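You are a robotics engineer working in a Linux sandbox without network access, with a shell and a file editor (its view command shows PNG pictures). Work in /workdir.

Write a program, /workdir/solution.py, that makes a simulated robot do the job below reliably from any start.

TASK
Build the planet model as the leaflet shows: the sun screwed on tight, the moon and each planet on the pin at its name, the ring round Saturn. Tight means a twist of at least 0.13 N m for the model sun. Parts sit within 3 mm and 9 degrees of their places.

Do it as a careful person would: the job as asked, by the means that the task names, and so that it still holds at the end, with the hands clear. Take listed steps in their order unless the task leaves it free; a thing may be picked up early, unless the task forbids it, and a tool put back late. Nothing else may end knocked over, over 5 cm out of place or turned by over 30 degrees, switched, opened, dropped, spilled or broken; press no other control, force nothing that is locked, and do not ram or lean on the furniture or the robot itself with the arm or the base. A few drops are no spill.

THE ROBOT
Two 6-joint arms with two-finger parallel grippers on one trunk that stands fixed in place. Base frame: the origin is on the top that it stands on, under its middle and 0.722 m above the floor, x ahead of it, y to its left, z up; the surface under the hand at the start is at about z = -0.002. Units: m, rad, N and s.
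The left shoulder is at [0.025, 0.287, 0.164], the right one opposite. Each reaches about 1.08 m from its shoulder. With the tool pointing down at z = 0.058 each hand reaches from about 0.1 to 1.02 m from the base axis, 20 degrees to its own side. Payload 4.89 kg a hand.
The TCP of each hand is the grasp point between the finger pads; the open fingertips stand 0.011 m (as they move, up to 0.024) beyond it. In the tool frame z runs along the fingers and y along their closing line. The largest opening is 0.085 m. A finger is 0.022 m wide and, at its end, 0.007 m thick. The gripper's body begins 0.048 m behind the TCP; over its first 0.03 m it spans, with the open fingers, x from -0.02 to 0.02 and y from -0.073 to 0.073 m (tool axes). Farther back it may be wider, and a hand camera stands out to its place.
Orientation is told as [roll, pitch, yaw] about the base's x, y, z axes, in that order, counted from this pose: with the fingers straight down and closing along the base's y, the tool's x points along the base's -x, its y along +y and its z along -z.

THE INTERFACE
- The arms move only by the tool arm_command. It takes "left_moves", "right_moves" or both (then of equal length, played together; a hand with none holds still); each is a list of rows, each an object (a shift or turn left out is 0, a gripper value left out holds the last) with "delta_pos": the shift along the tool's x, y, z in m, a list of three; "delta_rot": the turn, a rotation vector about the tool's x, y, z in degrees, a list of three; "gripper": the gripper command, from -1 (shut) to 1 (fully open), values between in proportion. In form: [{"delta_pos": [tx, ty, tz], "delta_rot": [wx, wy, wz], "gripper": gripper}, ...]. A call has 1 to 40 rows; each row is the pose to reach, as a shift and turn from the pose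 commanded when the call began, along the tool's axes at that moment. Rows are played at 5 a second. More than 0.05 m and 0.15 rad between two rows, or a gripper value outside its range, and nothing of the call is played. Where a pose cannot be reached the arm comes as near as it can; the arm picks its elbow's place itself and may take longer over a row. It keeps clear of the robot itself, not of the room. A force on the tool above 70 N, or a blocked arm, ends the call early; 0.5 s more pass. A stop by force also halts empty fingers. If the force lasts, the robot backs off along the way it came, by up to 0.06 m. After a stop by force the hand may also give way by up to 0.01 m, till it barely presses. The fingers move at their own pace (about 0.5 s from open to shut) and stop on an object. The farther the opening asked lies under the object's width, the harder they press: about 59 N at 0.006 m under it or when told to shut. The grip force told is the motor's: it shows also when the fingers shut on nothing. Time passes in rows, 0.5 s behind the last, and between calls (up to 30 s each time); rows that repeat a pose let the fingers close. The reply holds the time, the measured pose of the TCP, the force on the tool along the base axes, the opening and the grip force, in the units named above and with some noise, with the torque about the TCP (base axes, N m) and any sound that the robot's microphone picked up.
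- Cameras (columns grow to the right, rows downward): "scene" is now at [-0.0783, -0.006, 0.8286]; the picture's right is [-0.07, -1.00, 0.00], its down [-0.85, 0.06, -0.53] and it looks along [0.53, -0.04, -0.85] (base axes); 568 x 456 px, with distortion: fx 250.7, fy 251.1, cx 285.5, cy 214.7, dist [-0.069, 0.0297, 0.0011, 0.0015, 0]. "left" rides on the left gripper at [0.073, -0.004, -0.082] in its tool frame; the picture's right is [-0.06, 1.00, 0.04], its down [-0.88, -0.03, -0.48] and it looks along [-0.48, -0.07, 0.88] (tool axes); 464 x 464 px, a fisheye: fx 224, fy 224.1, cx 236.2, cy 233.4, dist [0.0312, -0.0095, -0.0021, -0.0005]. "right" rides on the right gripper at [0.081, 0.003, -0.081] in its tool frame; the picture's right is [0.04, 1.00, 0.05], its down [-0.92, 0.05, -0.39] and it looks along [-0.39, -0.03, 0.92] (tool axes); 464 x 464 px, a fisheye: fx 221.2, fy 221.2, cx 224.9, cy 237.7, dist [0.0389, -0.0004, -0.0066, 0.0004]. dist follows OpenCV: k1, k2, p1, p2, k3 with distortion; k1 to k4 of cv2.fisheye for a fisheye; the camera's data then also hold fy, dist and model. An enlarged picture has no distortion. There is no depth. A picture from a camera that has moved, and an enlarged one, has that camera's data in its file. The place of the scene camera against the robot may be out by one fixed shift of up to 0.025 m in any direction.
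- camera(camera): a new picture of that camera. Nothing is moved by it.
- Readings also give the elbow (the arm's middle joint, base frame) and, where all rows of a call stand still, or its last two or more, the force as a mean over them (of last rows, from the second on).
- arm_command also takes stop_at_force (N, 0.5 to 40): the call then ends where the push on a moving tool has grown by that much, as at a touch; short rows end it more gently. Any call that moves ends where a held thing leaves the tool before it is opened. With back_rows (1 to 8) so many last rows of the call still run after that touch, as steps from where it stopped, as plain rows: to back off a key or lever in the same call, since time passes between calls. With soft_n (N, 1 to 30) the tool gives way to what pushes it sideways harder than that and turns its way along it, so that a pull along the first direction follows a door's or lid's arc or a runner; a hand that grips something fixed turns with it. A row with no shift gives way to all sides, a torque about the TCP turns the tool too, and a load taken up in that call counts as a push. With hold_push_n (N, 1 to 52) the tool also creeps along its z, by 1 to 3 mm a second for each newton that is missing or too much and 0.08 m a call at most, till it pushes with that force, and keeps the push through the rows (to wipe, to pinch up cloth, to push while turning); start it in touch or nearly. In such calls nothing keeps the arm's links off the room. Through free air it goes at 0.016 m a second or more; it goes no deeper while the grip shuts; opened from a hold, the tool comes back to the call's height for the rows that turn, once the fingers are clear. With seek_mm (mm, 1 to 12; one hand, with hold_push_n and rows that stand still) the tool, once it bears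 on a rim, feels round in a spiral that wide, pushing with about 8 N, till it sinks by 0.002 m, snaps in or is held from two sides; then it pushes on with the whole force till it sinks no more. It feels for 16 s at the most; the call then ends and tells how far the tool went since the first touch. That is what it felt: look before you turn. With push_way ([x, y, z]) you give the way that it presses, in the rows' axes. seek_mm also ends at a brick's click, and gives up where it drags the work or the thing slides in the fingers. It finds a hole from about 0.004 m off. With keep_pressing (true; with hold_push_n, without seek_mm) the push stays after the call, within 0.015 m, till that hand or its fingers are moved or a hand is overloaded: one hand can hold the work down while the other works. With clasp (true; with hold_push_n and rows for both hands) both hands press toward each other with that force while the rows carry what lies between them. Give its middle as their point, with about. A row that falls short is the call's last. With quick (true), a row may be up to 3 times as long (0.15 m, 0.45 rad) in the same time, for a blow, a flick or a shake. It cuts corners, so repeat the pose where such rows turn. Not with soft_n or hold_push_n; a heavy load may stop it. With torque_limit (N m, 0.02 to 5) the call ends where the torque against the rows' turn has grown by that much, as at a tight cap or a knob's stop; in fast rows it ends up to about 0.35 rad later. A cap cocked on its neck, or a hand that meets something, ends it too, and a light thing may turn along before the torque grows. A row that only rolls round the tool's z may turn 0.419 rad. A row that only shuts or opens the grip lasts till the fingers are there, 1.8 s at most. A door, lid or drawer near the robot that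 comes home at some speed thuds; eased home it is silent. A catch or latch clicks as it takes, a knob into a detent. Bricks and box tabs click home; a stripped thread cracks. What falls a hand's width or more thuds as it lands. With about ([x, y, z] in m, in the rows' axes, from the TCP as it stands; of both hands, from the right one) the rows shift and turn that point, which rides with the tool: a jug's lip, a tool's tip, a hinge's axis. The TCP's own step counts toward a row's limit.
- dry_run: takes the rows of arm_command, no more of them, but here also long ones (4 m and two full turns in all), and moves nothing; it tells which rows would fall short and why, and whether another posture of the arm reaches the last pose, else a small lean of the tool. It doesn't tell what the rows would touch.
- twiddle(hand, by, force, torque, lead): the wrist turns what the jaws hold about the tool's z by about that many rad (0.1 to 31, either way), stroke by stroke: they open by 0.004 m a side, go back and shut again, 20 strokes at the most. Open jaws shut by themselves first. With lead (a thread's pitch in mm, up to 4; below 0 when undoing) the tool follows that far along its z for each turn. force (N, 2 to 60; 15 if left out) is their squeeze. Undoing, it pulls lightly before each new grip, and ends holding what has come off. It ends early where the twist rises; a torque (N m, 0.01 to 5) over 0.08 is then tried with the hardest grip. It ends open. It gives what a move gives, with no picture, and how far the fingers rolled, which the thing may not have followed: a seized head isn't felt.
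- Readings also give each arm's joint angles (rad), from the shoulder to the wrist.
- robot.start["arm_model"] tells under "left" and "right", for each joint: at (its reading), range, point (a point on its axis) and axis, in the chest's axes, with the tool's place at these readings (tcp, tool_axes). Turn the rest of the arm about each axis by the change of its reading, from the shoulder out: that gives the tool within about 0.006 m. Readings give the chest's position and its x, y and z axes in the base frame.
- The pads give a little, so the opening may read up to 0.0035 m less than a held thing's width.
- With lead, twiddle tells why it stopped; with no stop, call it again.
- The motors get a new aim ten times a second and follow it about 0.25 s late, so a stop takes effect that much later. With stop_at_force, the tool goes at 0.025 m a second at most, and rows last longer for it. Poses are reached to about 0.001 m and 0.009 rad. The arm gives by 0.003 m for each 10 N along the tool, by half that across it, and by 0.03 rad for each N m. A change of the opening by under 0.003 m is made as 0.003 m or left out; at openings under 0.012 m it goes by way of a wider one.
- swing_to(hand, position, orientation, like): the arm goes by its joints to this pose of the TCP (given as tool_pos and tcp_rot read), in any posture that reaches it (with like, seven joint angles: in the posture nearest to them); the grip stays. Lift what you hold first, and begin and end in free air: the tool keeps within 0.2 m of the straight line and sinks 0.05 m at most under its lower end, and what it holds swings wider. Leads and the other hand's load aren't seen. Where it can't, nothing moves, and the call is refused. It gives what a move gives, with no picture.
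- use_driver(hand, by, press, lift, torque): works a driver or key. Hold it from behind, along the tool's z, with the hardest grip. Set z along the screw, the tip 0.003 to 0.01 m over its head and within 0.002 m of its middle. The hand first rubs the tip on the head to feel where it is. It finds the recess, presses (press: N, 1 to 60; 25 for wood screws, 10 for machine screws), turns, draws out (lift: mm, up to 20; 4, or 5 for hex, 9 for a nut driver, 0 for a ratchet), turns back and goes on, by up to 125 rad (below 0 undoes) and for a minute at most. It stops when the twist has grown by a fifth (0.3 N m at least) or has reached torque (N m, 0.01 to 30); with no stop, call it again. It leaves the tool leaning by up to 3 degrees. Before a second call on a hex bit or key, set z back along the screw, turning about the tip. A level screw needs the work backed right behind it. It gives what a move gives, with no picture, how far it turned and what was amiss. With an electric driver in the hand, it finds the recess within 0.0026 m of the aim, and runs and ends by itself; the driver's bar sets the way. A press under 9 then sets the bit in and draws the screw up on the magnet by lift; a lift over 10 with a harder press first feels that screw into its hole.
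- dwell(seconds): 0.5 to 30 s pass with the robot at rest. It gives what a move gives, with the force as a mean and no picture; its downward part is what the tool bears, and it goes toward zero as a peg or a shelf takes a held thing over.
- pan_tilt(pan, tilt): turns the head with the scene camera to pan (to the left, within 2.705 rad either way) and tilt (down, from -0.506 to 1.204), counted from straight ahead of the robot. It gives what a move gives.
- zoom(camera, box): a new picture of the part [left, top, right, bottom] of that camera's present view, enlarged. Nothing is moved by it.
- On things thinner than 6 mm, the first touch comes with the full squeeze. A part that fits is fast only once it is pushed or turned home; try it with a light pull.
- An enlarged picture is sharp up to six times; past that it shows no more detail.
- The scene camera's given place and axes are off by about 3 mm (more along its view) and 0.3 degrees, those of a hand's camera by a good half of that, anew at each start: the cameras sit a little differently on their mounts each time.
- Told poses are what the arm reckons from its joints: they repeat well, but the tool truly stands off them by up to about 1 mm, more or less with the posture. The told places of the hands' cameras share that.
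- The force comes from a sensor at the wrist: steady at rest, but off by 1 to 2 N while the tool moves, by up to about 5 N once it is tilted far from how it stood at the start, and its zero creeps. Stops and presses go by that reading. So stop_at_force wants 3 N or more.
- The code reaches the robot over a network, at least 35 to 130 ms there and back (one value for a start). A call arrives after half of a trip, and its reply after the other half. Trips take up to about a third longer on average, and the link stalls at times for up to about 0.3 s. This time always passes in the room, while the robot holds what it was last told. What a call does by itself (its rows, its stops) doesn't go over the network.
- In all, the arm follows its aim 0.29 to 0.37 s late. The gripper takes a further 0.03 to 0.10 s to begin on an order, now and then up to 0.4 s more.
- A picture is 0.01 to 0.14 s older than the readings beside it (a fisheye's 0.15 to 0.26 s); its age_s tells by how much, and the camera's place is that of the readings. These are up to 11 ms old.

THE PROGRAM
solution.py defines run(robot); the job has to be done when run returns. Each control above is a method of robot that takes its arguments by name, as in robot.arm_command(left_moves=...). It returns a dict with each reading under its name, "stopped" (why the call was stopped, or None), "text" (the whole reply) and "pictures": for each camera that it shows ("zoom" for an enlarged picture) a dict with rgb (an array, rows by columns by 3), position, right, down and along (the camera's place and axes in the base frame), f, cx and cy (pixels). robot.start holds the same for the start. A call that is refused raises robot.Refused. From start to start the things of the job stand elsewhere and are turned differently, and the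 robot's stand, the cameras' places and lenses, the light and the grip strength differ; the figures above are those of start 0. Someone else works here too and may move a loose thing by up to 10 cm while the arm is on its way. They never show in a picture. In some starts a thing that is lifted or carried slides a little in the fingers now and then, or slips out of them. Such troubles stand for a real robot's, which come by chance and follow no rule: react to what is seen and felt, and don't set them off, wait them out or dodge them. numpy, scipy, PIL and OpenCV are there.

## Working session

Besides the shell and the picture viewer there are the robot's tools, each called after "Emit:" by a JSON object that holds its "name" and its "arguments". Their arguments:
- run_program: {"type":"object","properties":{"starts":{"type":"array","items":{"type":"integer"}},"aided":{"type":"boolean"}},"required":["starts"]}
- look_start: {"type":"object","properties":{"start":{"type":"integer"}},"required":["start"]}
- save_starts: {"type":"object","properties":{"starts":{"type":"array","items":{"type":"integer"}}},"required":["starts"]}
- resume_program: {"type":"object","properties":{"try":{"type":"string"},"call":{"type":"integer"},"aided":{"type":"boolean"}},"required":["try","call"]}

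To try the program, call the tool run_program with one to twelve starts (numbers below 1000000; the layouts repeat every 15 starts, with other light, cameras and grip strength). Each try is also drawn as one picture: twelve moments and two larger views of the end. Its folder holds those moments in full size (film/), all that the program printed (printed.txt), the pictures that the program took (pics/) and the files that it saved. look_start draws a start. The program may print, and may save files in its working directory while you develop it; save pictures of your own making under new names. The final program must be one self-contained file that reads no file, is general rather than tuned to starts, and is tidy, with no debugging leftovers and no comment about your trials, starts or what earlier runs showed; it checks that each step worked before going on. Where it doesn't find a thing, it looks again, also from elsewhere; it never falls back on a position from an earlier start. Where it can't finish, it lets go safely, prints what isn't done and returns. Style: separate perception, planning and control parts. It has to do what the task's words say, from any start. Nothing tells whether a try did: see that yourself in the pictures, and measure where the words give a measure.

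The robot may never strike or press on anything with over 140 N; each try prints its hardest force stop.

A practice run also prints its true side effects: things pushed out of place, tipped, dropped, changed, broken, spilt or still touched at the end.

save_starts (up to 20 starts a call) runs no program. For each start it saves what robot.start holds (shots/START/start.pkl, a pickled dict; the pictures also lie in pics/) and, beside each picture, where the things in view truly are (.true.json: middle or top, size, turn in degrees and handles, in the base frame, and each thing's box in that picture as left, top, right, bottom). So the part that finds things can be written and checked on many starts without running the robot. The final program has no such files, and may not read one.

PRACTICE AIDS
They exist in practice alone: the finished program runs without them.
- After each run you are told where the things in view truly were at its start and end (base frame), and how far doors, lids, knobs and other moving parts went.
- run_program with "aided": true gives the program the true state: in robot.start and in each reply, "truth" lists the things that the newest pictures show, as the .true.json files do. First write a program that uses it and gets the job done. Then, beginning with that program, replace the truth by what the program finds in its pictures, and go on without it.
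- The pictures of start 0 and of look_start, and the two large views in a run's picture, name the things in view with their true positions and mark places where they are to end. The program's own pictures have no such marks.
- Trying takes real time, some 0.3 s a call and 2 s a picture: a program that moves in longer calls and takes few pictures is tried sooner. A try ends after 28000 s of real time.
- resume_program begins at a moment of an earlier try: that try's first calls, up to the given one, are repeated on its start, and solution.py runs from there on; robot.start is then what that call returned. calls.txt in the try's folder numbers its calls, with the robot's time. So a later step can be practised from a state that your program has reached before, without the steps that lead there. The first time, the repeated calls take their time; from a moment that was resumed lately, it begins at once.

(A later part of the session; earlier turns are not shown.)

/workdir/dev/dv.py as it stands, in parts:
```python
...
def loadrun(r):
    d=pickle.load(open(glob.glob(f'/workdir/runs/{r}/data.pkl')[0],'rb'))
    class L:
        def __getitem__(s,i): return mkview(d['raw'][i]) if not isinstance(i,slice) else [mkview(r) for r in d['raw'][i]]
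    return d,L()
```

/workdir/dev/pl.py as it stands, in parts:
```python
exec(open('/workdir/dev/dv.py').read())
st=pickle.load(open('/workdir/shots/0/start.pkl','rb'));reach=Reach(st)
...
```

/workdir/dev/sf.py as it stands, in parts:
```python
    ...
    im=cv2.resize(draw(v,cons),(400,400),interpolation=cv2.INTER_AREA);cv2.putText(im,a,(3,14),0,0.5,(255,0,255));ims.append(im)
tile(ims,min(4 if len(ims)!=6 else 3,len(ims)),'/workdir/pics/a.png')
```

```bash
cd /workdir && cat src/g_plan.py src/h_control.py
```

```text
# ======================================================================================
# Planning
# ======================================================================================

HOVER = 50 * MM     # from this far above, the hand looks before it goes down
UNSEATED = 18 * MM  # lifted this far, a part is clear of its pin or hole


class Reach:
    """What the left arm can reach, from the lengths of its links."""

    def __init__(self, readings):
        model = readings["arm_model"]["left"]
        joints, axes = np.array(model["point"]), np.array(model["axis"])
        self.shoulder = np.array(readings["chest position"]) + joints[0]
        self.sideways = (joints[0] - joints[5]) @ axes[1]
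        self.wrist = (joints[6] - joints[5]) @ axes[5]
        self.tool = (joints[5] - model["tcp"]) @ axes[6]
        self.longest = sum(norm(np.cross(joints[end] - joints[start], axes[1]))
                           for start, end in ((1, 3), (3, 4))) - 8 * MM
        self.shortest = 0.17
        self.roll_limit = model["range"][6][1] - 0.12

    def outward(self, point):
        """The level direction in which the arm stretches when its wrist is over this point."""
        offset = (point - self.shoulder) * LEVEL
        return heading(bearing(offset) + np.arcsin(min(1.0, self.sideways / norm(offset))))

    def _posture(self, pose):
        """The distance from shoulder to wrist, and the wrist's roll."""
        along = pose.axes[:, 2]
        wrist = pose.pos - self.tool * along
        outward = self.outward(wrist)
        across = np.cross(UP, outward)
        link = unit(np.cross(along, across))
        stretch = norm(wrist + self.sideways * across - self.wrist * link - self.shoulder)
        turned = pose.yaw - bearing(outward)
        return stretch, turned + wrap(bearing(-link @ pose.axes) - turned)

    def unwound(self, pose):
        """The same pose, with its yaw counted so that the wrist does not pass its stop."""
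        roll = self._posture(pose)[1]
        return replace(pose, yaw=pose.yaw + wrap(roll) - roll)

    def allows(self, pose):
        stretch, roll = self._posture(pose)
        return self.shortest < stretch < self.longest and abs(wrap(roll)) < self.roll_limit

    def nearest(self, pose):
        """The pose, drawn in or pushed out as far as is needed to reach it."""
        for _ in range(4):
            stretch = self._posture(pose)[0]
            if self.shortest <= stretch <= self.longest:
                break
            missing = np.clip(stretch, self.shortest, self.longest) - stretch
            pose = pose.moved(1.1 * missing * self.outward(pose.pos))
        return pose


@dataclass
class Scene:
    """Where the things of the job are."""
    base: Base
    board: Slab
    parts: list
    racks: dict = field(default_factory=dict)

    def move_base(self, base):
        """Take the base's new place, with all that is mounted on it."""
        for part in self.parts:
            if part.mounted:
                part.centre = base.to_room(self.base.to_slab(part.centre))
        self.base = base

    def under(self, part):
        """The parts on which this one is to be mounted."""
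        return [other for other in self.parts[:self.parts.index(part)] if other.site == part.site]

    def seat(self, part):
        """Where the part's centre belongs."""
        bottom = self.base.site(part.site, POST_HEIGHT if part.site in POST_SITES else -HOLE_DEPTH)
        rise = sum(other.form.foot + other.form.shelf for other in self.under(part))
        return bottom + (rise + part.form.foot) * UP

    def at_seat(self, part):
        """Whether the part is on its pin or in its hole, if not yet home."""
        offset = part.centre - self.seat(part)
        return norm(offset * LEVEL) < 2.5 * MM and abs(offset[2]) < part.form.engagement

    def bulks(self, but=None):
        """For each part whose place is known, the spheres that fill it."""
        return [part.bulk() for part in self.parts if part.centre is not None and part is not but]

    def obstacles(self, but=None, spot=None):
        """Spheres that fill the parts, racks and posts, but for a part and what stands at a spot."""
        posts = [spheres([self.base.site(name, height) for height in (7 * MM, 14 * MM, 22 * MM)],
                         SUN_POST_RADIUS if name == "sun" else 5 * MM) for name in POST_SITES]
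        return np.vstack([bulk for bulk in (*posts, *self.racks.values(), *self.bulks(but))
                          if spot is None or norm(bulk[:, :2].mean(0) - spot[:2]) > 6 * MM])

    def ground(self, points, margin=0.0):
        """The height of the base, board or table under points, with edges moved out by a margin."""
        return np.select([self.base.beyond(points) < margin, self.board.beyond(points) < margin],
                         [self.base.centre[2], self.board.centre[2]],
                         self.board.centre[2] - self.base.scale * BOARD_HEIGHT)

    def floor(self, points):
        """The height below which the hand must not go.

        It rises round the board, as the leaflet does, but only behind a part that has rolled off.
        """
        beyond = self.board.beyond(points)
        for part in self.parts:
            if part.centre is not None and part.centre[2] < self.board.centre[2] + part.form.radius:
                strayed = self.board.beyond(part.centre) + 0.6 * part.form.radius
                beyond = beyond - max(strayed, 0) * (norm((points - part.centre) * LEVEL) < 0.16)
        return self.ground(points, 6 * MM) + np.clip(1.9 * beyond, 0, 0.28)

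    def free_spot(self, part):
        """A place on the board near the base, with room all round for setting the part down."""
        spots, obstacles = grid(self.base.centre, 0.25, 5 * MM), self.obstacles(part)
        gaps = norm(spots[:, None, :2] - obstacles[:, :2]) - obstacles[:, 3]
        room = np.min([gaps.min(1), self.base.beyond(spots), -self.board.beyond(spots)], 0)
        spot = spots[np.argmax(np.minimum(room, 45 * MM) - 0.05 * norm(spots - self.base.centre))]
        return spot * LEVEL + self.board.centre * UP


def tilted(pos, yaw, tilt, roll=0.0):
    """A pose tipped about the closing line so as to lift the camera, and rolled across that."""
    return Pose(pos, yaw, tilt * heading(yaw + np.pi / 2) + roll * heading(yaw))


@dataclass(frozen=True)
class Hold:
    """A part, with its centre and axis in the frame of the tool that holds it."""
    part: Part
    centre: np.ndarray
    axis: np.ndarray

    @classmethod
    def of(cls, pose, part):
        """The hold that closing the jaws gives; they bring the part to their middle."""
        return cls(part, pose.to_tool(part.centre) * (1, 0, 1), part.axis @ pose.axes)

    @cached_property
    def bulk(self):
        return self.part.form.bulk(self.centre, self.axis)

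    @property
    def centred(self):
        """Whether the part turns about its own axis when the wrist rolls."""
        return slant(-self.axis) < 0.03 and norm(self.centre * LEVEL) < 2 * MM

    def righted(self, pose, centre, short=0.0):
        """The pose nearest to this one with the part's centre there and its axis upright.

        short is the angle by which the axis may stay short of that.
        """
        righting = turn_between(pose.axes @ self.axis, UP)
        axes = turn(unit(righting) * max(0.0, norm(righting) - short)) @ pose.axes
        return Pose.of(pose.pos, axes, pose.yaw).placing(self.centre, centre)


class Planner:
    """Chooses poses and ways that the arm reaches and that keep the hand clear of everything."""
    JAW_GAP = 11 * MM       # by which the open jaws are wider than the part
    AMPLE = 7 * MM          # more clearance than this is hardly better
    SCANT = 1 * MM          # less clearance than this will not do
    YAWS = np.radians(np.arange(0, 360, 7.5))
    TILTS = np.radians(np.arange(-45, 55, 3))
    ROLLS = np.radians(np.arange(-21, 22, 7))

    def __init__(self, reach, scene, lens):
        self.reach, self.scene, self.lens = reach, scene, lens
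        self._hand = lru_cache(1)(lambda width: HandSweep(width, self.JAW_GAP, lens))

    def above(self, pose, rise=HOVER):
        return self.reach.nearest(pose.moved(rise * UP))

    def _ease(self, room):
        return min(room, self.AMPLE) + 0.03 * min(room, 3 * self.AMPLE)

    def _clearance(self, pose, hold, obstacles, wanted):
        """The ease that the hand and its load have on rising from this pose; 0 if below wanted."""
        def rooms():
            yield hand.distance(pose.to_tool(obstacles[:, :3])) - obstacles[:, 3]
            corners = pose.to_room(hand.corners)
            yield 2 * (corners[:, 2] - self.scene.floor(corners) + MM)
            yield np.float64([self.reach.allows(pose.moved(rise * UP)) for rise in (0, UNSEATED)])
            for rise in np.arange(12, 100, 12) * MM:
                local = self.above(pose, rise).to_tool(obstacles[:, :3])
                yield hand.distance(local) - obstacles[:, 3]
                if rise > UNSEATED:
                    yield norm(hold.bulk[:, None, :3] - local) - hold.bulk[:, 3:] - obstacles[:, 3]

        hand, ease = self._hand(hold.part.form.width), np.inf
        for room in rooms():
            ease = min(ease, self._ease(room.min()))
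            if ease <= max(wanted, self.SCANT):
                return 0.0
        return ease

    def _grasps(self, part):
        """Poses in which the pads meet the part, with their drawbacks, the least first.

        A good grasp comes along the part's axis and has the part deep in the middle of the pads.
        """
        form = part.form
        grips = [(side * (PAD_WIDTH / 2 - depth), depth)
                 for depth in (6 * MM, min(4 * MM, form.foot)) for side in (-1, 0, 1)]
        grips = np.array([(0, 10 * MM), *grips])
        turns = np.array(list(product(bearing(part.axis) + self.YAWS, self.TILTS, self.ROLLS)))
        leans = Rotation.from_rotvec(turns[:, ::-1] * LEVEL)
        axis = (Rotation.from_rotvec(turns[:, :1] * UP) * leans).inv().apply(part.axis)
        askew = 6 * slant(axis) + 3 * slant(axis) ** 2 + 0.5 * norm(turns[:, 1:]) + (turns[:, 1] < 0)
        if type(form) is not Ball:
            askew[abs(axis[:, 1]) > 0.07] = np.inf
        shallow = 0.15 * (10 - grips[:, 1] / MM) ** 2 + 0.2 * abs(grips[:, 0]) / MM
        drawbacks = (askew[:, None] + shallow) * MM
        for row, column in zip(*np.unravel_index(np.argsort(drawbacks, None), drawbacks.shape)):
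            if np.isfinite(drawbacks[row, column]):
                aside, depth = grips[column]
                point = np.array([aside, 0, fingertip_reach(form.width) - depth])
                pose = tilted(part.centre, *turns[row]).placing(point, part.centre)
                if self.reach.allows(pose.moved(UNSEATED * UP)):
                    yield pose, drawbacks[row, column]
                else:
                    drawbacks[row] = np.inf

    def grasp(self, part):
        """The pose in which to close the fingers on the part, with the part in sight from above."""
        obstacles, merit, best = self.scene.obstacles(part, part.centre), -np.inf, None
        for pose, drawback in self._grasps(part):
            if self._ease(np.inf) - drawback < merit:
                break
            ease = self._clearance(pose, Hold.of(pose, part), obstacles, merit + drawback)
            if ease:
                sight = np.linspace(part.centre, self.above(pose).to_room(self.lens), 40)[4:]
                if (norm(sight[:, None] - obstacles[:, :3]) > obstacles[:, 3] + 3 * MM).all():
                    merit, best = ease - drawback, pose
        if best is None:
            raise Trouble(f"the hand cannot get at {part.name}")
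        return self.reach.unwound(best)

    def setting(self, hold, start, centre, short=0.0):
        """The pose with the held part's centre there and its axis upright, or short of that.

        None if the hand has no room for it.
        """
        obstacles, merit, best = self.scene.obstacles(hold.part, centre), -np.inf, None
        for yaw in self.YAWS:
            turned = Pose.of(centre, turn(yaw * UP) @ start.axes)
            pose = self.reach.unwound(hold.righted(turned, centre, short))
            drawback = 0.2 * MM * abs(pose.yaw - start.yaw)
            ease = norm(pose.lean) < 1 and self._clearance(pose, hold, obstacles, merit + drawback)
            if ease:
                merit, best = ease - drawback, pose
        return best

    def parking(self, hold, start):
        """The pose in which to leave the held part on the board, as upright as the hand allows."""
        spot = self.scene.free_spot(hold.part)
        for short, fall in product(np.radians(np.arange(0, 181, 10)), np.arange(0, 10, 3) * MM):
            height = hold.part.form.height(turn((short, 0, 0)) @ UP)
            pose = self.setting(hold, start, spot + (height + fall) * UP, short)
            if pose:
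                return pose
        raise Trouble(f"the hand has no room to set {hold.part.name} down")

    def headroom(self, pose, hand, hold=None):
        """How much higher than need be the hand and its load pass over what is below them."""
        points = pose.to_room(np.vstack(hand.blocks))
        obstacles = self.scene.obstacles(hold and hold.part)
        if hold:
            points = np.r_[points, pose.to_room(hold.bulk[:, :3]) - hold.bulk[:, 3:] * UP]
        near = norm(points[:, None, :2] - obstacles[:, :2]) < obstacles[:, 3] + 35 * MM
        tops = np.where(near, obstacles[:, 2] + obstacles[:, 3], -np.inf).max(1)
        return (points[:, 2] - np.maximum(tops, self.scene.floor(points))).min() - 12 * MM

    def way(self, start, goal, hand, hold):
        """Poses up from the start, over everything and down to the goal."""
        height = max(min(start.pos[2], goal.pos[2]),
                     *(pose.pos[2] - self.headroom(pose, hand, hold)
                       for pose in start.steps_to(goal, 0.02)))
        over = [pose.moved(max(0.0, height - pose.pos[2]) * UP) for pose in (start, goal)]
        poses = (start.steps_to(over[0], 0.02) + over[0].steps_to(over[1], 0.02 if hold else 0.035)
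                 + over[1].steps_to(goal, 0.02))
        return [self.reach.nearest(pose) for pose in poses]


# ======================================================================================
# Control
# ======================================================================================

class Arm:
    """Moves one arm and keeps its newest readings."""

    def __init__(self, robot, side):
        self.robot, self.side, self.readings = robot, side, robot.start

    def _read(self, name):
        return np.array(self.readings[f"{self.side}_{name}"])

    @property
    def pose(self):
        axes = Rotation.from_euler("xyz", self._read("tcp_rot")).as_matrix() @ FINGERS_DOWN
        joints = self._read("joint angles")
        return Pose.of(self._read("tool_pos"), axes, yaw_near=joints[6] - joints[0])

    @property
    def opening(self):
        return float(self._read("gripper_width"))

    @property
    def force(self):
        return self._read("contact_force")

    @property
    def twist(self):
        """The torque against a clockwise turn, as seen from above."""
        return self._read("ft_torque")[2]

    def _play(self, rows, **options):
        try:
            self.readings = self.robot.arm_command(**{f"{self.side}_moves": rows}, **options)
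        except self.robot.Refused as refusal:
            raise Trouble(f"a move was refused: {refusal}") from refusal
        return self.readings["stopped"]

    def follow(self, poses, **options):
        """Go through the poses; returns why the arm stopped early, if it did."""
        for first in range(0, len(poses), 40):
            start = self.pose
            rows = [{"delta_pos": start.to_tool(pose.pos).tolist(),
                     "delta_rot": np.degrees(rotation_vector(start.axes.T @ pose.axes)).tolist()}
                    for pose in poses[first:first + 40]]
            if self._play(rows, **options):
                break
        return self.readings["stopped"]

    def go(self, *goals, stride=0.04, **options):
        """Go straight from goal to goal; returns why the arm stopped early, if it did."""
        legs = zip([self.pose, *goals], goals)
        return self.follow([pose for start, goal in legs for pose in start.steps_to(goal, stride)],
                           **options)

    def settle(self, goal):
        """Close the last small gap to a goal."""
        for _ in range(3):
            if norm((self.pose.pos - goal.pos) * (1, 1, 0.5)) > 0.7 * MM:
                self.go(goal, stride=5 * MM)

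    def press_down(self, force, seconds, **options):
        """Push straight down with that force; options may have the tool feel round for a hole."""
        return self._play([{}] * int(5 * seconds), hold_push_n=force,
                          push_way=(-UP @ self.pose.axes).tolist(), **options)

    def set_opening(self, opening):
        self._play([{"gripper": float(np.clip(2 * opening / FULL_OPENING - 1, -1, 1))}])

    def rest(self, seconds=0.5):
        self.readings = self.robot.dwell(seconds=seconds)


class Eye:
    """Takes enlarged pictures with the camera of one hand."""

    def __init__(self, robot, arm):
        self.robot, self.arm = robot, arm
        self.fisheye = robot.camera(camera=arm.side)["pictures"][arm.side]
        lens = Lens.of(self.fisheye)
        self.place = arm.pose.to_tool(lens.pos)
        self.axes = arm.pose.axes.T @ lens.axes
        self.mount_error = np.zeros(6)

    def _box_round(self, target, radius):
        """The part of the fisheye picture that shows a sphere."""
        local = (self.arm.pose.to_tool(target) - self.place) @ self.axes
        rim = Contour.circle(local, radius, unit(local), 16).points
        rim[:, 2] = np.maximum(rim[:, 2], 0.4 * norm(rim))
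        data = self.fisheye
        matrix = np.array([[data["f"], 0, data["cx"]], [0, data["fy"], data["cy"]], [0, 0, 1]])
        pixels = cv2.fisheye.distortPoints((rim[:, :2] / rim[:, 2:])[None], matrix,
                                           np.array(data["dist"], float))[0]
        pixels = np.clip(pixels, 0, data["rgb"].shape[1::-1])
        return [*pixels.min(0).tolist(), *pixels.max(0).tolist()]

    def look(self, target, radius, hiding=()):
        """A view of a sphere round the target; hiding are the bulks that may be in the way."""
        self.arm.rest()
        try:
            reply = self.robot.zoom(camera=self.arm.side, box=self._box_round(target, radius))
        except self.robot.Refused as refusal:
            raise Trouble(f"a picture was refused: {refusal}") from refusal
        picture = reply["pictures"]["zoom"]
        return View(picture["rgb"], Lens.of(picture).remounted(self.mount_error), self.arm.pose,
                    HandShape(self.arm.opening, self.place),
                    [sphere for bulk in hiding for sphere in bulk])


class Rig:
    """The working arm with its camera, what it holds, and what is known of the scene."""
    PARKED = Pose(np.array([0.2, -0.18, 0.48]), 0.0)
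    CLEAR_HEIGHT = 0.36

    def __init__(self, robot):
        self.arm, self.idle_arm = Arm(robot, "left"), Arm(robot, "right")
        self.eye = Eye(robot, self.arm)
        self.reach = Reach(robot.start)
        self.scene = self.planner = self.hold = None

    @property
    def hand(self):
        return HandShape(self.arm.opening, self.eye.place)

    def raise_arms(self):
        for arm in (self.idle_arm, self.arm):
            arm.go(arm.pose.moved(max(0.0, self.CLEAR_HEIGHT - arm.pose.pos[2]) * UP))
        self.idle_arm.go(self.PARKED)

    def travel(self, goal):
        """Go to a pose through free air."""
        if self.planner:
            stopped = self.arm.follow(self.planner.way(self.arm.pose, goal, self.hand, self.hold))
        else:
            stopped = self.arm.go(goal)
        if stopped or norm(self.arm.pose.pos - goal.pos) > 8 * MM:
            raise Trouble(f"the arm did not get to its goal ({stopped})")
```

```bash
cd /workdir && cat src/i_job.py
```

```text
# ======================================================================================
# The job: finding things
# ======================================================================================

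class Scout:
    """Carries the camera about and keeps the scene up to date."""
    WORK_CENTRE = np.array([0.45, -0.05, 0.0])
    STRAY = 2.5 * MM    # how far a mounted part may seem to be from its seat

    def __init__(self, rig):
        self.rig, self.eye, self.reach = rig, rig.eye, rig.reach

    @property
    def scene(self):
        return self.rig.scene

    def viewpoint(self, target, height, side, tilt=0.0):
        """A pose over the target with the camera on one side of it, counted from outward."""
        towards = bearing(self.reach.outward(target)) + side
        pos = target + height * (UP + np.tan(tilt) * heading(towards))
        pose = self.reach.nearest(tilted(pos, towards + np.pi, -tilt))
        if self.rig.planner:
            rise = max(0.0, -self.rig.planner.headroom(pose, self.rig.hand))
            pose = self.rig.planner.above(pose, rise)
        return self.reach.unwound(pose)

    def look_round(self, target, radius, height, sides, tilt=0.0, but=None):
        """Views of the target from those of the sides that the arm gets to."""
        views = []
        for side in sides:
            try:
                self.rig.travel(self.viewpoint(target, height, side, tilt))
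            except Trouble:
                continue
            views.append(self.eye.look(target, radius, self.scene.bulks(but) if but else ()))
        return views

    def find_base(self):
        """The base, a view of it, and wide views of what is round it."""
        for shift, side in (((0, 0, 0), 1.6), ((0.1, 0.25, 0), 2.6), ((0.2, -0.15, 0), -1.6)):
            near = self.WORK_CENTRE + shift
            wide = self.look_round(near, 0.4, 0.33, [side])
            rough = spot_base(wide, near)
            views = self.look_round(rough.centre, 0.19, 0.25, [1.6])
            base = recognise_base(views, rough)
            if base:
                return base, views, wide + [self.eye.look(base.centre, 0.45)]
        raise Trouble("the base of the model is nowhere to be seen")

    def explore(self):
        """Find the base, true the camera on it, and find the board and the parts."""
        base, views, wide = self.find_base()
        views += self.look_round(base.centre, 0.13, 0.12, (0.4, 2.6), tilt=0.45)
        views += self.look_round(base.centre, 0.09, 0.08, (3.6, 5.7, 1.5))
        base, self.eye.mount_error = calibrate(views, base)
        self.rig.scene = Scene(base, find_board(wide, base), kit_parts(base.scale))
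        self.rig.planner = Planner(self.reach, self.scene, self.eye.place)
        self.survey()

    def survey(self):
        """Find the parts that wait in their racks, the large ones first."""
        scene, views = self.scene, []
        for end in (-1, 1):
            middle = scene.board.to_room([0.34 * end * scene.board.size[0], 0, 0])
            views += self.look_round(middle, 0.15, 0.17, (0.4, 1.9, 4.5)[::end])
        spots = grid(scene.board.centre, 0.45, 2 * MM)
        spots = spots[(scene.board.beyond(spots) < 0) & (scene.base.beyond(spots) > 0)]
        waiting = [part for part in scene.parts if not part.mounted]
        for part in sorted(waiting, key=lambda part: -part.form.radius - part.form.foot):
            seen = find_racked(views, part, spots)
            if seen:
                part.centre, part.axis = seen.centre, UP
                spot = seen.centre * LEVEL + scene.board.centre * UP
                scene.racks[part] = part.form.rack_bulk(spot, heading(scene.board.yaw))
                spots = spots[norm(spots - spot) > part.form.radius + 5 * MM]

    def search(self, part):
        """Find a part that is not where it was: first near there, then all over."""
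        scene = self.scene
        last = scene.board.centre if part.centre is None else part.centre
        part.centre = None
        stations = [scene.board.to_room([along, across, 0])
                    for along in (-0.36, -0.12, 0.12, 0.36) for across in (-0.11, 0.11)]
        for station in [last, *sorted(stations, key=lambda station: norm(station - last))]:
            station = station * LEVEL + scene.board.centre * UP
            views = self.look_round(station, 0.16, 0.22, (0.4, 1.9, 4.5), but=part)
            spots = grid(station, 0.18, 2.5 * MM)
            spots[:, 2] = scene.ground(spots)
            on_pin = replace(part, centre=scene.seat(part) + 3 * MM * UP, axis=UP)
            for seen in (find_near(views, on_pin, 2 * MM, 4 * MM), find_racked(views, part, spots),
                         find_fallen(views, part, spots)):
                if seen and self.examine(part, seen):
                    return
        raise Trouble(f"{part.name} is nowhere to be seen")

    def examine(self, part, seen):
        """Take a close look from all round at how the part lies; returns whether it is there."""
        part.centre, part.axis = seen.centre, seen.axis
        views = self.look_round(part.centre, part.form.extent + 8 * MM, 0.06, (3.6, 5.2, 0.4, 2.0),
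                                tilt=0.45, but=part)
        seen = find_lie(views, part)
        part.centre, part.axis = (seen.centre, seen.axis) if seen else (None, UP)
        return bool(seen)

    def sight_part(self, part):
        """Look at the part from where the hand hovers; returns how far it is from where it was."""
        view = self.eye.look(part.centre, part.form.extent + 13 * MM, self.scene.bulks(part))
        seen = find_near([view], part, 8 * MM, 0)
        if not seen:
            raise Trouble(f"{part.name} is not where it was")
        shift, part.centre = seen.centre - part.centre, seen.centre
        return shift

    def sight_hold(self):
        """Look at how the part lies between the pads."""
        hold, pose = self.rig.hold, self.rig.arm.pose
        part = hold.part
        view = self.eye.look(pose.to_room(hold.centre), part.form.extent + 11 * MM)
        part.centre, part.axis = view.pose.to_room(hold.centre), view.pose.axes @ hold.axis
        seen = find_held(view, part)
        if seen:
            part.centre, part.axis = seen.centre, seen.axis
            self.rig.hold = Hold.of(view.pose, part)

    def sight_base(self, part):
        """Look at the base round the part's site, from where the hand hovers."""
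        scene = self.scene
        view = self.eye.look(scene.base.site(part.site), 0.07, scene.bulks())
        base = track_base([view], scene.base)
        if not base:
            raise Trouble("the base is not where it was")
        scene.move_base(base)

    def check_seat(self, part):
        self.sight_base(part)
        self.sight_part(part)
        if norm(part.centre - self.scene.seat(part)) > self.STRAY:
            raise Trouble(f"{part.name} does not sit in its place")

    def inspect(self):
        """Look the model over; a part that is off its seat counts as mounted no longer."""
        scene = self.scene
        views = self.look_round(scene.base.centre, 0.17, 0.2, (4.5, 0.4, 1.9))
        base = track_base(views, scene.base)
        if not base:
            base, views, wide = self.find_base()
            views += self.look_round(base.centre, 0.17, 0.2, (4.5, 0.4, 1.9))
            centre = base.centre * LEVEL + scene.base.centre * UP
            base = track_base(views, replace(base, centre=centre, size=scene.base.size))
            if not base:
                raise Trouble("the views of the base do not agree")
            scene.board = find_board(wide, base)
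        scene.move_base(base)
        for site in SITES:
            for part in reversed(scene.parts):
                if part.site == site and part.mounted:
                    seen = find_near(views, part, 3 * MM, 2 * MM)
                    part.mounted = seen and norm(seen.centre - scene.seat(part)) < self.STRAY
                    part.doubtful = not part.mounted
                    if part.mounted:
                        break


# ======================================================================================
# The job: mounting the parts
# ======================================================================================

class Builder:
    """Mounts the parts one by one, and takes up again what goes wrong."""
    TOUCH, PUSH, SEATING = 7.0, 15.0, 21.0      # N
    SNUG, TIGHT = 0.08, 0.24                    # N m
    PROBES = np.array([(0, 0, 0), (1.5, 0, 0), (-1.5, 0, 0), (3, 0, 0), (-3, 0, 0), (0, 1.5, 0),
                       (0, -1.5, 0)]) * MM
    ROUNDS, ATTEMPTS = 3, 7

    def __init__(self, rig, scout):
        self.rig, self.scout, self.arm = rig, scout, rig.arm
        self.scene, self.planner = rig.scene, rig.planner

    def holds(self, part):
        return abs(self.arm.opening - part.form.width + MM) < 3 * MM

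    def check_grip(self, part):
        if not self.holds(part):
            raise Trouble(f"{part.name} is not between the fingers")

    def grip(self, part):
        arm, planner = self.arm, self.planner
        grasp = planner.grasp(part)
        self.rig.travel(planner.above(grasp))
        arm.set_opening(part.form.width + planner.JAW_GAP)
        grasp = grasp.moved(self.scout.sight_part(part))
        if arm.go(planner.above(grasp, UNSEATED), grasp, stride=5 * MM, stop_at_force=self.TOUCH):
            if norm(arm.pose.pos - grasp.pos) > 2 * MM:
                raise Trouble(f"the hand met something on its way to {part.name}")
        else:
            arm.settle(grasp)
        self.rig.hold = Hold.of(arm.pose, part)
        arm.set_opening(0)
        self.check_grip(part)

    def let_go(self, part):
        self.rig.hold = None
        self.arm.set_opening(part.form.width + self.planner.JAW_GAP)
        self.arm.go(self.planner.above(self.arm.pose), stride=0.015)

    def park(self, part):
        """Leave the held part on a free spot of the board, to take it anew."""
        arm, hold = self.arm, self.rig.hold
        pose = self.planner.parking(hold, arm.pose)
        self.rig.travel(self.planner.above(pose, 10 * MM))
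        self.check_grip(part)
        arm.go(pose.moved(-3 * MM * UP), stride=0.8 * MM, stop_at_force=4)
        part.centre, part.axis = arm.pose.to_room(hold.centre), arm.pose.axes @ hold.axis
        if slant(part.axis) < 0.1:
            part.centre[2], part.axis = self.scene.board.centre[2] + part.form.foot, UP
        else:
            part.doubtful = True
        self.let_go(part)

    def insert(self, part, pose):
        """Carry the part onto its pin or into its hole; where it misses, lift it and try beside."""
        arm, engagement = self.arm, part.form.engagement
        self.rig.travel(self.planner.above(pose))
        self.check_grip(part)
        self.scout.sight_hold()
        self.scout.sight_base(part)
        home = self.rig.hold.righted(pose, self.scene.seat(part))

        def engaged():
            return arm.pose.pos[2] - home.pos[2] < (0.7 if part.screwed else 0.45) * engagement

        for probe in self.PROBES @ turn(home.yaw * UP).T:
            entry = home.moved(probe + (engagement + 4 * MM) * UP)
            arm.go(entry, stride=0.012)
            arm.settle(entry)
            arm.go(home.moved(probe - 3 * MM * UP), stride=1.2 * MM, stop_at_force=self.TOUCH)
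            if not engaged():
                arm.press_down(self.PUSH, 2)
            self.check_grip(part)
            if engaged():
                return
            arm.go(arm.pose.moved((entry.pos - arm.pose.pos) * UP), stride=4 * MM)
        raise Trouble(f"{part.name} does not go onto its place")

    def screw_on(self, part):
        """Turn the sun down its thread stroke by stroke, then tighten it in small steps."""
        arm = self.arm
        start = Pose(arm.pose.pos, bearing(self.rig.reach.outward(arm.pose.pos)) + 2.5)

        def turned(angle):
            height = arm.pose.pos[2] - angle * THREAD_PITCH / (2 * np.pi)
            return Pose(start.pos * LEVEL + height * UP, arm.pose.yaw - angle)

        arm.press_down(5, 1)
        for _ in range(9):
            angle = arm.pose.yaw - start.yaw + 4.2
            snug = angle > 0 and arm.follow(arm.pose.steps_to(turned(angle), 1, 0.11),
                                            torque_limit=self.SNUG)
            arm.set_opening(part.form.width + self.planner.JAW_GAP)
            arm.follow(arm.pose.steps_to(replace(turned(0), yaw=start.yaw), 1, 0.14))
            arm.rest()
            slack = arm.twist
            arm.set_opening(0)
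            self.check_grip(part)
            for step in range(70 if snug else 0):
                arm.follow([replace(arm.pose, yaw=arm.pose.yaw - 0.015)] * 3)
                if arm.twist - slack > self.TIGHT:
                    return
                if step > 3 and arm.twist - slack < 0.03:
                    break
        raise Trouble("the sun does not get tight")

    def advance(self, part):
        """Mount the part, or else bring it to where it can be taken better."""
        arm = self.arm
        if part.centre is None or part.doubtful:
            self.scout.search(part)
            part.doubtful = False
        self.grip(part)
        if not self.scene.at_seat(part):
            arm.go(self.planner.above(arm.pose, UNSEATED), stride=4 * MM)
            self.check_grip(part)
            pose = self.planner.setting(self.rig.hold, arm.pose, self.scene.seat(part))
            if pose is None or part.screwed and not self.rig.hold.centred:
                self.park(part)
                return
            self.insert(part, pose)
        self.rig.hold = None
        part.centre, part.axis = self.scene.seat(part), UP
        if part.screwed:
            self.screw_on(part)
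        else:
            arm.press_down(self.SEATING, 2)
        self.let_go(part)
        self.scout.check_seat(part)
        part.mounted = True

    def recover(self, part):
        """Free the hand without dropping anything, and see how the model stands."""
        arm, part.doubtful = self.arm, True
        if self.rig.hold and self.holds(part):
            try:
                arm.go(self.planner.above(arm.pose, UNSEATED), stride=5 * MM)
                self.park(part)
            except Trouble:
                if self.holds(part):
                    arm.go(replace(arm.pose, pos=arm.pose.pos * LEVEL), stride=4 * MM,
                           stop_at_force=4)
        if self.rig.hold:
            part.centre = arm.pose.to_room(self.rig.hold.centre)
        self.let_go(part)
        arm.set_opening(FULL_OPENING)
        self.scout.inspect()

    def mount(self, part):
        for _ in range(self.ATTEMPTS):
            if part.mounted or not all(other.mounted for other in self.scene.under(part)):
                return
            try:
                self.advance(part)
            except Trouble as trouble:
                print(f"Trouble: {trouble}.")
                if part.centre is None:
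                    return
                self.recover(part)

    def build(self):
        for _ in range(self.ROUNDS):
            for part in self.scene.parts:
                self.mount(part)
            self.arm.set_opening(FULL_OPENING)
            self.scout.inspect()
            if all(part.mounted for part in self.scene.parts):
                return


def run(robot):
    rig = Rig(robot)
    scout = Scout(rig)
    try:
        rig.raise_arms()
        scout.explore()
        Builder(rig, scout).build()
    except Trouble as trouble:
        print(f"Stopped: {trouble}.")
    parts = rig.scene.parts if rig.scene else kit_parts(1.0)
    missing = [part.name for part in parts if not part.mounted]
    print(f"Not mounted: {', '.join(missing)}." if missing else "The planet model is built.")
```

```bash
cd /workdir && cat dev/trace.py dev/x_drop.py dev/dv.py dev/ed.py; grep -E "DROPPED|LIES|EXAM|STATION" runs/018_start44/log.txt | head -60
```

```text
_run = run
def run(robot):
    import pickle, time, traceback
    log = open('log.txt', 'w'); real = robot; raw = []; st = dict(n=0, depth=0, truth={}, t=0); events = []
    def P(*a): print('  ' * st['depth'] + ' '.join(map(str, a)), file=log, flush=True)
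    def mm(v): return (np.asarray(v) * 1000).round(1).tolist()
    def fmt(x):
        if isinstance(x, Part): return x.name
        if isinstance(x, Pose): return f'Pose({mm(x.pos)},{x.yaw:.2f},{np.degrees(norm(x.lean)):.0f})'
        if isinstance(x, Base): return f'Base({mm(x.centre)},{np.degrees(x.yaw):.2f},{x.scale:.4f})'
        if isinstance(x, Slab): return f'Slab({mm(x.centre)},{np.degrees(x.yaw):.2f})'
        if isinstance(x, Hold): return f'Hold({x.part.name},{mm(x.centre)},{x.axis.round(3).tolist()})'
        if isinstance(x, Sighting): return f'Seen({mm(x.centre)},{x.axis.round(3).tolist()},{x.merit:.2f})'
        if isinstance(x, np.ndarray): return str(mm(x)) if x.size < 7 else '..'
        if isinstance(x, View): return f'v{x.n}'
        if isinstance(x, (tuple, list)): return '(' + ','.join(map(fmt, x[:8])) + ')'
        if isinstance(x, (float, np.floating)): return f'{x:.4g}'
        return str(x) if isinstance(x, (int, str, bool, np.bool_, type(None))) else ''
    def note(tr):
        for t in tr:
            old = st['truth'].setdefault(t['name'], [])
            new = (t['centre'], t.get('tilt'))
            if not any(norm(np.subtract(o[0], new[0])) < 0.0009 and o[1] == new[1] for o in old):
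                if old and ('model' in t['name'] or 'rod' in t['name'] or 'ring' in t['name'] or 'leaflet' in t['name']): P('   TRUTH', t['name'], t['centre'], 'tilt', t.get('tilt'), 'yaw', t.get('yaw'), t.get('foot_top_z'))
                old.append(new); del old[:-(3 if 'rod' in t['name'] else 1)]
    class Spy:
        def __getattr__(s, n):
            a = getattr(real, n)
            if n in ('start', 'Refused'): return a
            def f(**k):
                r = a(**k); st['n'] += 1
                if 'left_tool_pos' in r:
                    st['t'] = r['time']; h = 'right' if 'right_moves' in k else 'left'
                    ex = [l for l in r['text'].split('\n') if not l.startswith(('left_', 'right_', 'time', 'chest', 'head', 'left joints', 'right joints'))]
                    P(f"#{st['n']} {r['time']} {n[:5]}", *[(len(b) if 'moves' in a else f'{a[:4]}={b}') for a, b in k.items() if a not in ('push_way', 'seconds', 'hand')], mm(r[h + '_tool_pos']), 'F', r[h + '_contact_force'], 'w', mm(r[h + '_gripper_width']), 'T', r[h + '_ft_torque'][2], *[l.replace('(left hand): the force on the tool changed by as much as was asked; the commanded pose now lies on the row\'s line, as far along as the tool got','FORCE') for l in ex])
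                held = None
                if 'truth' in r and r.get('left_gripper_force', 0) > 10 and 'b' in st:
                    ax = Rotation.from_euler('xyz', r['left_tcp_rot']).as_matrix() @ FINGERS_DOWN
                    c = [(norm((np.subtract(t['centre'], r['left_tool_pos']) @ ax - (0, 0, 0.02)) * (1, 1, 0.6)), i) for i, t in enumerate(r['truth']) if 'base' not in t['name']]
                    if c and min(c)[0] < 0.05 and r['left_gripper_width'] > 0.003:
                        held = r['truth'][min(c)[1]]; loc = np.subtract(held['centre'], r['left_tool_pos']) @ ax
                        o = st.get('held')
                        if o is None or o[0] != held['name']: P('   HELD', held['name'], mm(loc), held.get('tilt')); st['held'] = (held['name'], loc, held.get('tilt') or 0)
                        elif norm(o[1] - loc) > 0.0017 or abs((held.get('tilt') or 0) - o[2]) > 1: P('   SLID', held['name'], mm(o[1]), o[2], '->', mm(loc), held.get('tilt')); st['held'] = (held['name'], loc, held.get('tilt') or 0)
                elif 'left_gripper_force' in r: st['held'] = None
                note([t for t in r.get('truth', []) if t is not held])
                if 'truth' in r: st['last'] = r['truth']
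                return r
            return f
    note(real.start.get('truth', []))
    init = View.__init__
    def rec(self, *a):
        init(self, *a); self.n = len(raw); raw.append((cv2.imencode('.png', a[0])[1], astuple(a[1]), astuple(a[2]), st['b'].arm.opening, st['b'].eye.place, st.get('last'), np.array(a[4])))
    View.__init__ = rec
    def traced(f, name):
        def g(*a, **k):
            if a and isinstance(a[0], (Builder, Scout)): st['b'] = a[0].rig
            leaf = not (a and isinstance(a[0], (Builder, Scout))); t = time.process_time()
            if not leaf: P('>', name, *map(fmt, a[1:]))
            st['depth'] += 1
            try: r = f(*a, **k)
            except Trouble as e: P('TROUBLE', e); raise
            finally: st['depth'] -= 1
            if leaf: P('=', name, *map(fmt, a), '->', fmt(r), f'({time.process_time() - t:.1f}s)')
            elif r is not None: P('<', name, fmt(r))
            return r
        return g
    st['P'] = P; spy = Spy()
    if 'experiment' in globals(): experiment(st, spy)
    for C in (Builder, Scout):
      for n, f in list(vars(C).items()):
        if callable(f) and n not in ('__init__', 'viewpoint', 'look_round', 'holds', 'check_grip', 'build', 'mount'): setattr(C, n, traced(f, n))
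    for n in ('grasp', 'parking'): setattr(Planner, n, traced(getattr(Planner, n), n))
    for n in ('spot_base', 'recognise_base', 'calibrate', 'find_board', 'track_base', 'find_near', 'find_racked', 'find_fallen', 'find_lie', 'find_held'): globals()[n] = traced(globals()[n], n)
    try: _run(spy)
    finally:
        b = st.get('b'); sc = b and b.scene
        pickle.dump(dict(raw=raw, base=sc and astuple(sc.base), board=sc and astuple(sc.board), err=b and b.eye.mount_error), open('data.pkl', 'wb'))


def experiment(st, robot):
    rng = np.random.default_rng(int(robot.start['left_tool_pos'][0] * 1e5))
    def build(self):
        arm, sc = self.arm, self.scene
        for i, part in enumerate(sc.parts):
            try:
                self.grip(part)
                arm.go(self.planner.above(arm.pose, UNSEATED), stride=4 * MM)
                spot = sc.board.to_room([-0.16 + 0.32 * (i * 0.38 % 1), -0.09, part.form.foot + rng.uniform(0.04, 0.11)])
                pose = self.planner.setting(self.rig.hold, arm.pose, spot)
                if pose is None: spot = spot + 0.05 * UP; pose = self.planner.setting(self.rig.hold, arm.pose, spot)
                way = heading(sc.board.yaw) * rng.choice([-1, 1]) * 0.02
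                self.rig.travel(self.planner.above(pose.moved(-3 * way), 0))
                g = 2 * (part.form.width + 0.012) / FULL_OPENING - 1
                arm._play([dict(delta_pos=((k + 1) * way @ arm.pose.axes).tolist(), **({'gripper': g} if k > 1 else {})) for k in range(6)])
                self.rig.hold = None; arm.rest(3); part.centre = None
                st['P']('DROPPED', part.name, spot.round(3))
            except Trouble as t: print(t); self.let_go(part)
        arm.set_opening(FULL_OPENING)
        self.scout.look_round(sc.base.centre, 0.4, 0.3, [1.6])
        truth = [t for t in st['last']]
        for part in sc.parts:
            n = 'planet ring' if 'ring' in part.name else ('long rod' if part.form.foot > 0.05 else 'short rod') if 'rod' in part.name else 'model ' + part.name.lower()
            t = [t for t in truth if t['name'] == n]
            if t: truth.remove(t[0]); part.centre = np.array(t[0]['centre']); st['P']('LIES', part.name, t[0]['centre'], sc.board.to_slab(part.centre).round(3), t[0].get('tilt'))
        for part in sc.parts:
            if part.centre is not None and part.centre[2] > -0.02:
                vs = self.scout.look_round(part.centre, part.form.extent + 8 * MM, 0.06, (3.6, 5.2, 0.4, 2.0), tilt=0.45, but=part)
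                st['P']('EXAM', part.name, part.centre.tolist(), [v.n for v in vs])
        for a in (-0.12, 0.12):
            vs = self.scout.look_round(sc.board.to_room([a, -0.11, 0]), 0.16, 0.22, (0.4, 1.9, 4.5)); st['P']('STATION', a, [v.n for v in vs])
    Builder.build = build
import glob,pickle,sys,json,time
sys.path.insert(0,'/workdir/dev')
from ut import lay,get,tile,load
for f in sorted(glob.glob('/workdir/src/[a-h]_*.py')): exec(compile(open(f).read(),f,'exec'))
np.set_printoptions(precision=4,suppress=True,linewidth=200)
def mkview(r,err=None):
    rgb,l,p,o,pl=r[:5];rgb=rgb if rgb.ndim==3 else cv2.imdecode(rgb,1);L=Lens(*l)
    v=View(rgb,L if err is None else L.remounted(err),Pose(*p),HandShape(o,pl),r[6] if len(r)>6 else ());v.rgb=rgb;return v
def draw(v,cons,lens=None,mask=True):
    im=v.rgb.copy();lens=lens or v.lens
    if mask:
        cs,_=cv2.findContours(v.by_hand|np.uint8(v.free_range<9),cv2.RETR_LIST,cv2.CHAIN_APPROX_SIMPLE);cv2.drawContours(im,cs,-1,(255,0,255),1)
    for c in cons:
        px=lens.project(c.points)
        for q in px[c.shown&v.shows(c.points,px)]: cv2.circle(im,tuple((q*16).astype(int)),16,(255,0,0),-1,cv2.LINE_AA,4)
    return im
def loadrun(r):
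    d=pickle.load(open(glob.glob(f'/workdir/runs/{r}/data.pkl')[0],'rb'))
    class L:
        def __getitem__(s,i): return mkview(d['raw'][i]) if not isinstance(i,slice) else [mkview(r) for r in d['raw'][i]]
    return d,L()
def sub(f,a,b):
    f='/workdir/'+f;s=open(f).read()
    if s.count(a)!=1: return print('FAILED sub',f,repr(a[:70]),s.count(a))
    open(f,'w').write(s.replace(a,b))
def between(f,a,z,b):
    "replace from a up to (not including) z; z=None: to the end"
    f='/workdir/'+f;s=open(f).read()
    if s.count(a)!=1 or (z and z not in s[s.index(a)+1:]):
        open('/tmp/failed_%d.txt'%len(b),'w').write(b);return print('FAILED between',f,repr(a[:70]),s.count(a),'/tmp/failed_%d.txt'%len(b))
    i=s.index(a); j=len(s) if z is None else s.index(z,i+1); open(f,'w').write(s[:i]+b+s[j:])
DROPPED sun [ 0.623 -0.16   0.089]
DROPPED Mercury [ 0.542 -0.07   0.095]
DROPPED Venus [0.46  0.021 0.118]
DROPPED Earth [ 0.593 -0.127  0.058]
DROPPED moon [ 0.512 -0.037  0.099]
DROPPED Mars [0.43  0.054 0.092]
DROPPED the rod of Jupiter [ 0.563 -0.094  0.128]
DROPPED the rod of Saturn [ 0.482 -0.003  0.127]
DROPPED the rod of Uranus [ 0.614 -0.151  0.11 ]
DROPPED the rod of Neptune [ 0.533 -0.06   0.141]
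DROPPED Jupiter [0.452 0.03  0.128]
DROPPED Saturn [ 0.584 -0.117  0.06 ]
DROPPED Uranus [ 0.503 -0.027  0.072]
DROPPED Neptune [0.422 0.063 0.112]
DROPPED the ring [ 0.554 -0.084  0.056]
LIES sun [0.607, -0.14, 0.024] [-0.134 -0.092  0.026] 34
LIES Mercury [0.545, -0.093, 0.008] [-0.058 -0.077  0.01 ] 67
LIES Venus [0.472, 0.021, 0.01] [ 0.076 -0.099  0.012] 180
LIES Earth [0.579, -0.111, 0.011] [-0.094 -0.09   0.013] 0
LIES moon [0.511, 0.028, 0.006] [ 0.055 -0.133  0.008] 98
LIES Mars [0.842, 0.2, -0.72] [-0.039 -0.494 -0.718] 119
LIES the rod of Jupiter [0.738, -0.158, -0.72] [-0.235 -0.177 -0.718] 90
LIES the rod of Saturn [0.461, 0.004, 0.005] [ 0.07  -0.08   0.007] 90
LIES the rod of Uranus [0.561, -0.106, 0.005] [-0.078 -0.08   0.007] 90
LIES the rod of Neptune [0.599, -0.089, 0.005] [-0.091 -0.12   0.007] 90
LIES Jupiter [0.444, 0.041, 0.02] [ 0.109 -0.092  0.022] 0
LIES Saturn [0.738, -0.17, 0.008] [-0.244 -0.169  0.01 ] 37
LIES Uranus [0.517, -0.024, 0.013] [ 0.012 -0.102  0.015] 40
LIES Neptune [0.414, 0.076, 0.013] [ 0.155 -0.093  0.015] 0
LIES the ring [0.548, -0.064, 0.009] [-0.038 -0.099  0.011] 18
EXAM sun [0.607, -0.14, 0.024] [30, 31, 32, 33]
EXAM Mercury [0.545, -0.093, 0.008] [34, 35, 36, 37]
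EXAM Venus [0.472, 0.021, 0.01] [38, 39, 40, 41]
EXAM Earth [0.579, -0.111, 0.011] [42, 43, 44, 45]
EXAM moon [0.511, 0.028, 0.006] [46, 47, 48, 49]
EXAM the rod of Saturn [0.461, 0.004, 0.005] [50, 51, 52, 53]
EXAM the rod of Uranus [0.561, -0.106, 0.005] [54, 55, 56, 57]
EXAM the rod of Neptune [0.599, -0.089, 0.005] [58, 59, 60, 61]
EXAM Jupiter [0.444, 0.041, 0.02] [62, 63, 64, 65]
EXAM Saturn [0.738, -0.17, 0.008] [66, 67, 68, 69]
EXAM Uranus [0.517, -0.024, 0.013] [70, 71, 72, 73]
EXAM Neptune [0.414, 0.076, 0.013] [74, 75, 76, 77]
EXAM the ring [0.548, -0.064, 0.009] [78, 79, 80, 81]
STATION -0.12 [82, 83, 84]
STATION 0.12 [85, 86, 87]
```

```bash
cd /workdir && grep -E "LIES|EXAM|STATION" runs/018_start49/log.txt; cat dev/ut.py | head -40; cat > dev/ex.py <<'E'
exec(open('/workdir/dev/dv.py').read())
import re
run=sys.argv[1]; d,V=loadrun(run)
ims=[]
for l in open(f'/workdir/runs/{run}/log.txt'):
    m=re.match(r'EXAM (.*) (\[.*\]) (\[.*\])',l)
    if m and (len(sys.argv)<3 or m[1] in sys.argv[2:]):
        for i in eval(m[3]):
            im=cv2.resize(V[i].rgb,(240,240)); cv2.putText(im,m[1],(3,14),0,0.5,(255,255,0),1); ims.append(im)
            print(m[1],V[i].rgb.shape, end='; ')
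rows=[np.hstack(ims[i:i+8]+[np.zeros_like(ims[0])]*(8-len(ims[i:i+8]))) for i in range(0,len(ims),8)]
cv2.imwrite('/workdir/pics/a.png',np.vstack(rows)[...,::-1])
E
python3 dev/ex.py 018_start44 sun Mercury Venus Earth moon Jupiter Saturn Uranus Neptune "the ring"
```

```text
LIES sun [0.563, -0.081, 0.029] [-0.145 -0.091  0.025] 0
LIES Mercury [0.497, -0.02, 0.012] [-0.055 -0.092  0.008] 0
LIES Venus [0.377, 0.088, 0.016] [ 0.106 -0.092  0.012] 24
LIES Earth [0.497, -0.041, 0.017] [-0.07  -0.076  0.013] 147
LIES moon [0.47, -0.012, 0.011] [-0.03  -0.08   0.007] 180
LIES Mars [0.258, 0.155, 0.014] [ 0.239 -0.062  0.01 ] 180
LIES the rod of Jupiter [0.354, 0.078, 0.01] [ 0.116 -0.069  0.006] 90
LIES the rod of Saturn [0.656, 0.165, -0.715] [-0.05  -0.336 -0.719] 90
LIES the rod of Uranus [0.45, 0.0, 0.023] [-0.007 -0.075  0.019] 59
LIES the rod of Neptune [0.683, 0.114, -0.715] [-0.104 -0.316 -0.719] 90
LIES Jupiter [0.4, 0.066, 0.026] [ 0.074 -0.091  0.022] 0
LIES Saturn [0.653, 0.04, -0.703] [-0.131 -0.241 -0.707] 180
LIES Uranus [0.441, 0.048, 0.019] [ 0.032 -0.105  0.015] 152
LIES Neptune [0.314, 0.128, 0.019] [ 0.18  -0.08   0.015] 97
LIES the ring [0.524, -0.03, 0.019] [-0.082 -0.103  0.015] 28
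EXAM sun [0.563, -0.081, 0.029] [30, 31, 32, 33]
EXAM Mercury [0.497, -0.02, 0.012] [34, 35, 36, 37]
EXAM Venus [0.377, 0.088, 0.016] [38, 39, 40, 41]
EXAM Earth [0.497, -0.041, 0.017] [42, 43, 44, 45]
EXAM moon [0.47, -0.012, 0.011] [46, 47, 48, 49]
EXAM Mars [0.258, 0.155, 0.014] [50, 51, 52, 53]
EXAM the rod of Jupiter [0.354, 0.078, 0.01] [54, 55, 56, 57]
EXAM the rod of Uranus [0.45, 0.0, 0.023] [58, 59, 60, 61]
EXAM Jupiter [0.4, 0.066, 0.026] [62, 63, 64, 65]
EXAM Uranus [0.441, 0.048, 0.019] [66, 67, 68, 69]
EXAM Neptune [0.314, 0.128, 0.019] [70, 71, 72, 73]
EXAM the ring [0.524, -0.03, 0.019] [74, 75, 76, 77]
STATION -0.12 [78, 79, 80]
STATION 0.12 [81, 82, 83]
import json,glob,numpy as np,cv2,sys
sys.path.insert(0,'/workdir/dev')
from PIL import Image
from lib0 import project,camR,down,R0,Rot
def load(f):
    p=json.load(open(f.replace('.png','.json')))
    for k in('position','right','down','along','dist'):
        if k in p:p[k]=np.array(p[k],float)
    p['rgb']=np.array(Image.open(f).convert('RGB'));return p
def lay(s):
    return json.load(open(f'/workdir/lay/{s%15}.json'))
def get(s,n): return [t for t in lay(s) if t['name']==n][0]
def frame(t):
    a=np.radians(t['yaw']);return np.array([t['centre'][0],t['centre'][1],t['foot_top_z'][0]]),np.array([np.cos(a),np.sin(a),0]),np.array([-np.sin(a),np.cos(a),0])
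def ortho(p,o,ex,ey,w,h):
    x,y=np.meshgrid(np.arange(w),np.arange(h))
    uv=project(p,o+x.reshape(-1,1)*ex+y.reshape(-1,1)*ey).astype(np.float32).reshape(h,w,2)
    return cv2.remap(p['rgb'],uv[...,0],uv[...,1],cv2.INTER_CUBIC)
def tile(ims,cols,out):
    h=max(i.shape[0] for i in ims);w=max(i.shape[1] for i in ims)
    W=np.zeros((h*((len(ims)+cols-1)//cols),w*cols,3),np.uint8)
    for k,i in enumerate(ims):
        if i.ndim==2:i=np.dstack([i]*3)
        W[h*(k//cols):h*(k//cols)+i.shape[0],w*(k%cols):w*(k%cols)+i.shape[1]]=i
    Image.fromarray(W).save(out)
sun (464, 464, 3); sun (464, 464, 3); sun (464, 464, 3); sun (464, 464, 3); Mercury (464, 464, 3); Mercury (464, 464, 3); Mercury (464, 464, 3); Mercury (464, 464, 3); Venus (464, 464, 3); Venus (464, 464, 3); Venus (464, 464, 3); Venus (464, 464, 3); Earth (464, 464, 3); Earth (464, 464, 3); Earth (464, 464, 3); Earth (464, 464, 3); moon (464, 464, 3); moon (464, 464, 3); moon (464, 464, 3); moon (464, 464, 3); Jupiter (464, 464, 3); Jupiter (464, 464, 3); Jupiter (464, 464, 3); Jupiter (464, 464, 3); Saturn (464, 464, 3); Saturn (464, 464, 3); Saturn (464, 464, 3); Saturn (464, 464, 3); Uranus (464, 464, 3); Uranus (464, 464, 3); Uranus (464, 464, 3); Uranus (464, 464, 3); Neptune (464, 464, 3); Neptune (464, 464, 3); Neptune (464, 464, 3); Neptune (464, 464, 3); the ring (464, 464, 3); the ring (464, 464, 3); the ring (464, 464, 3); the ring (464, 464, 3); 
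```

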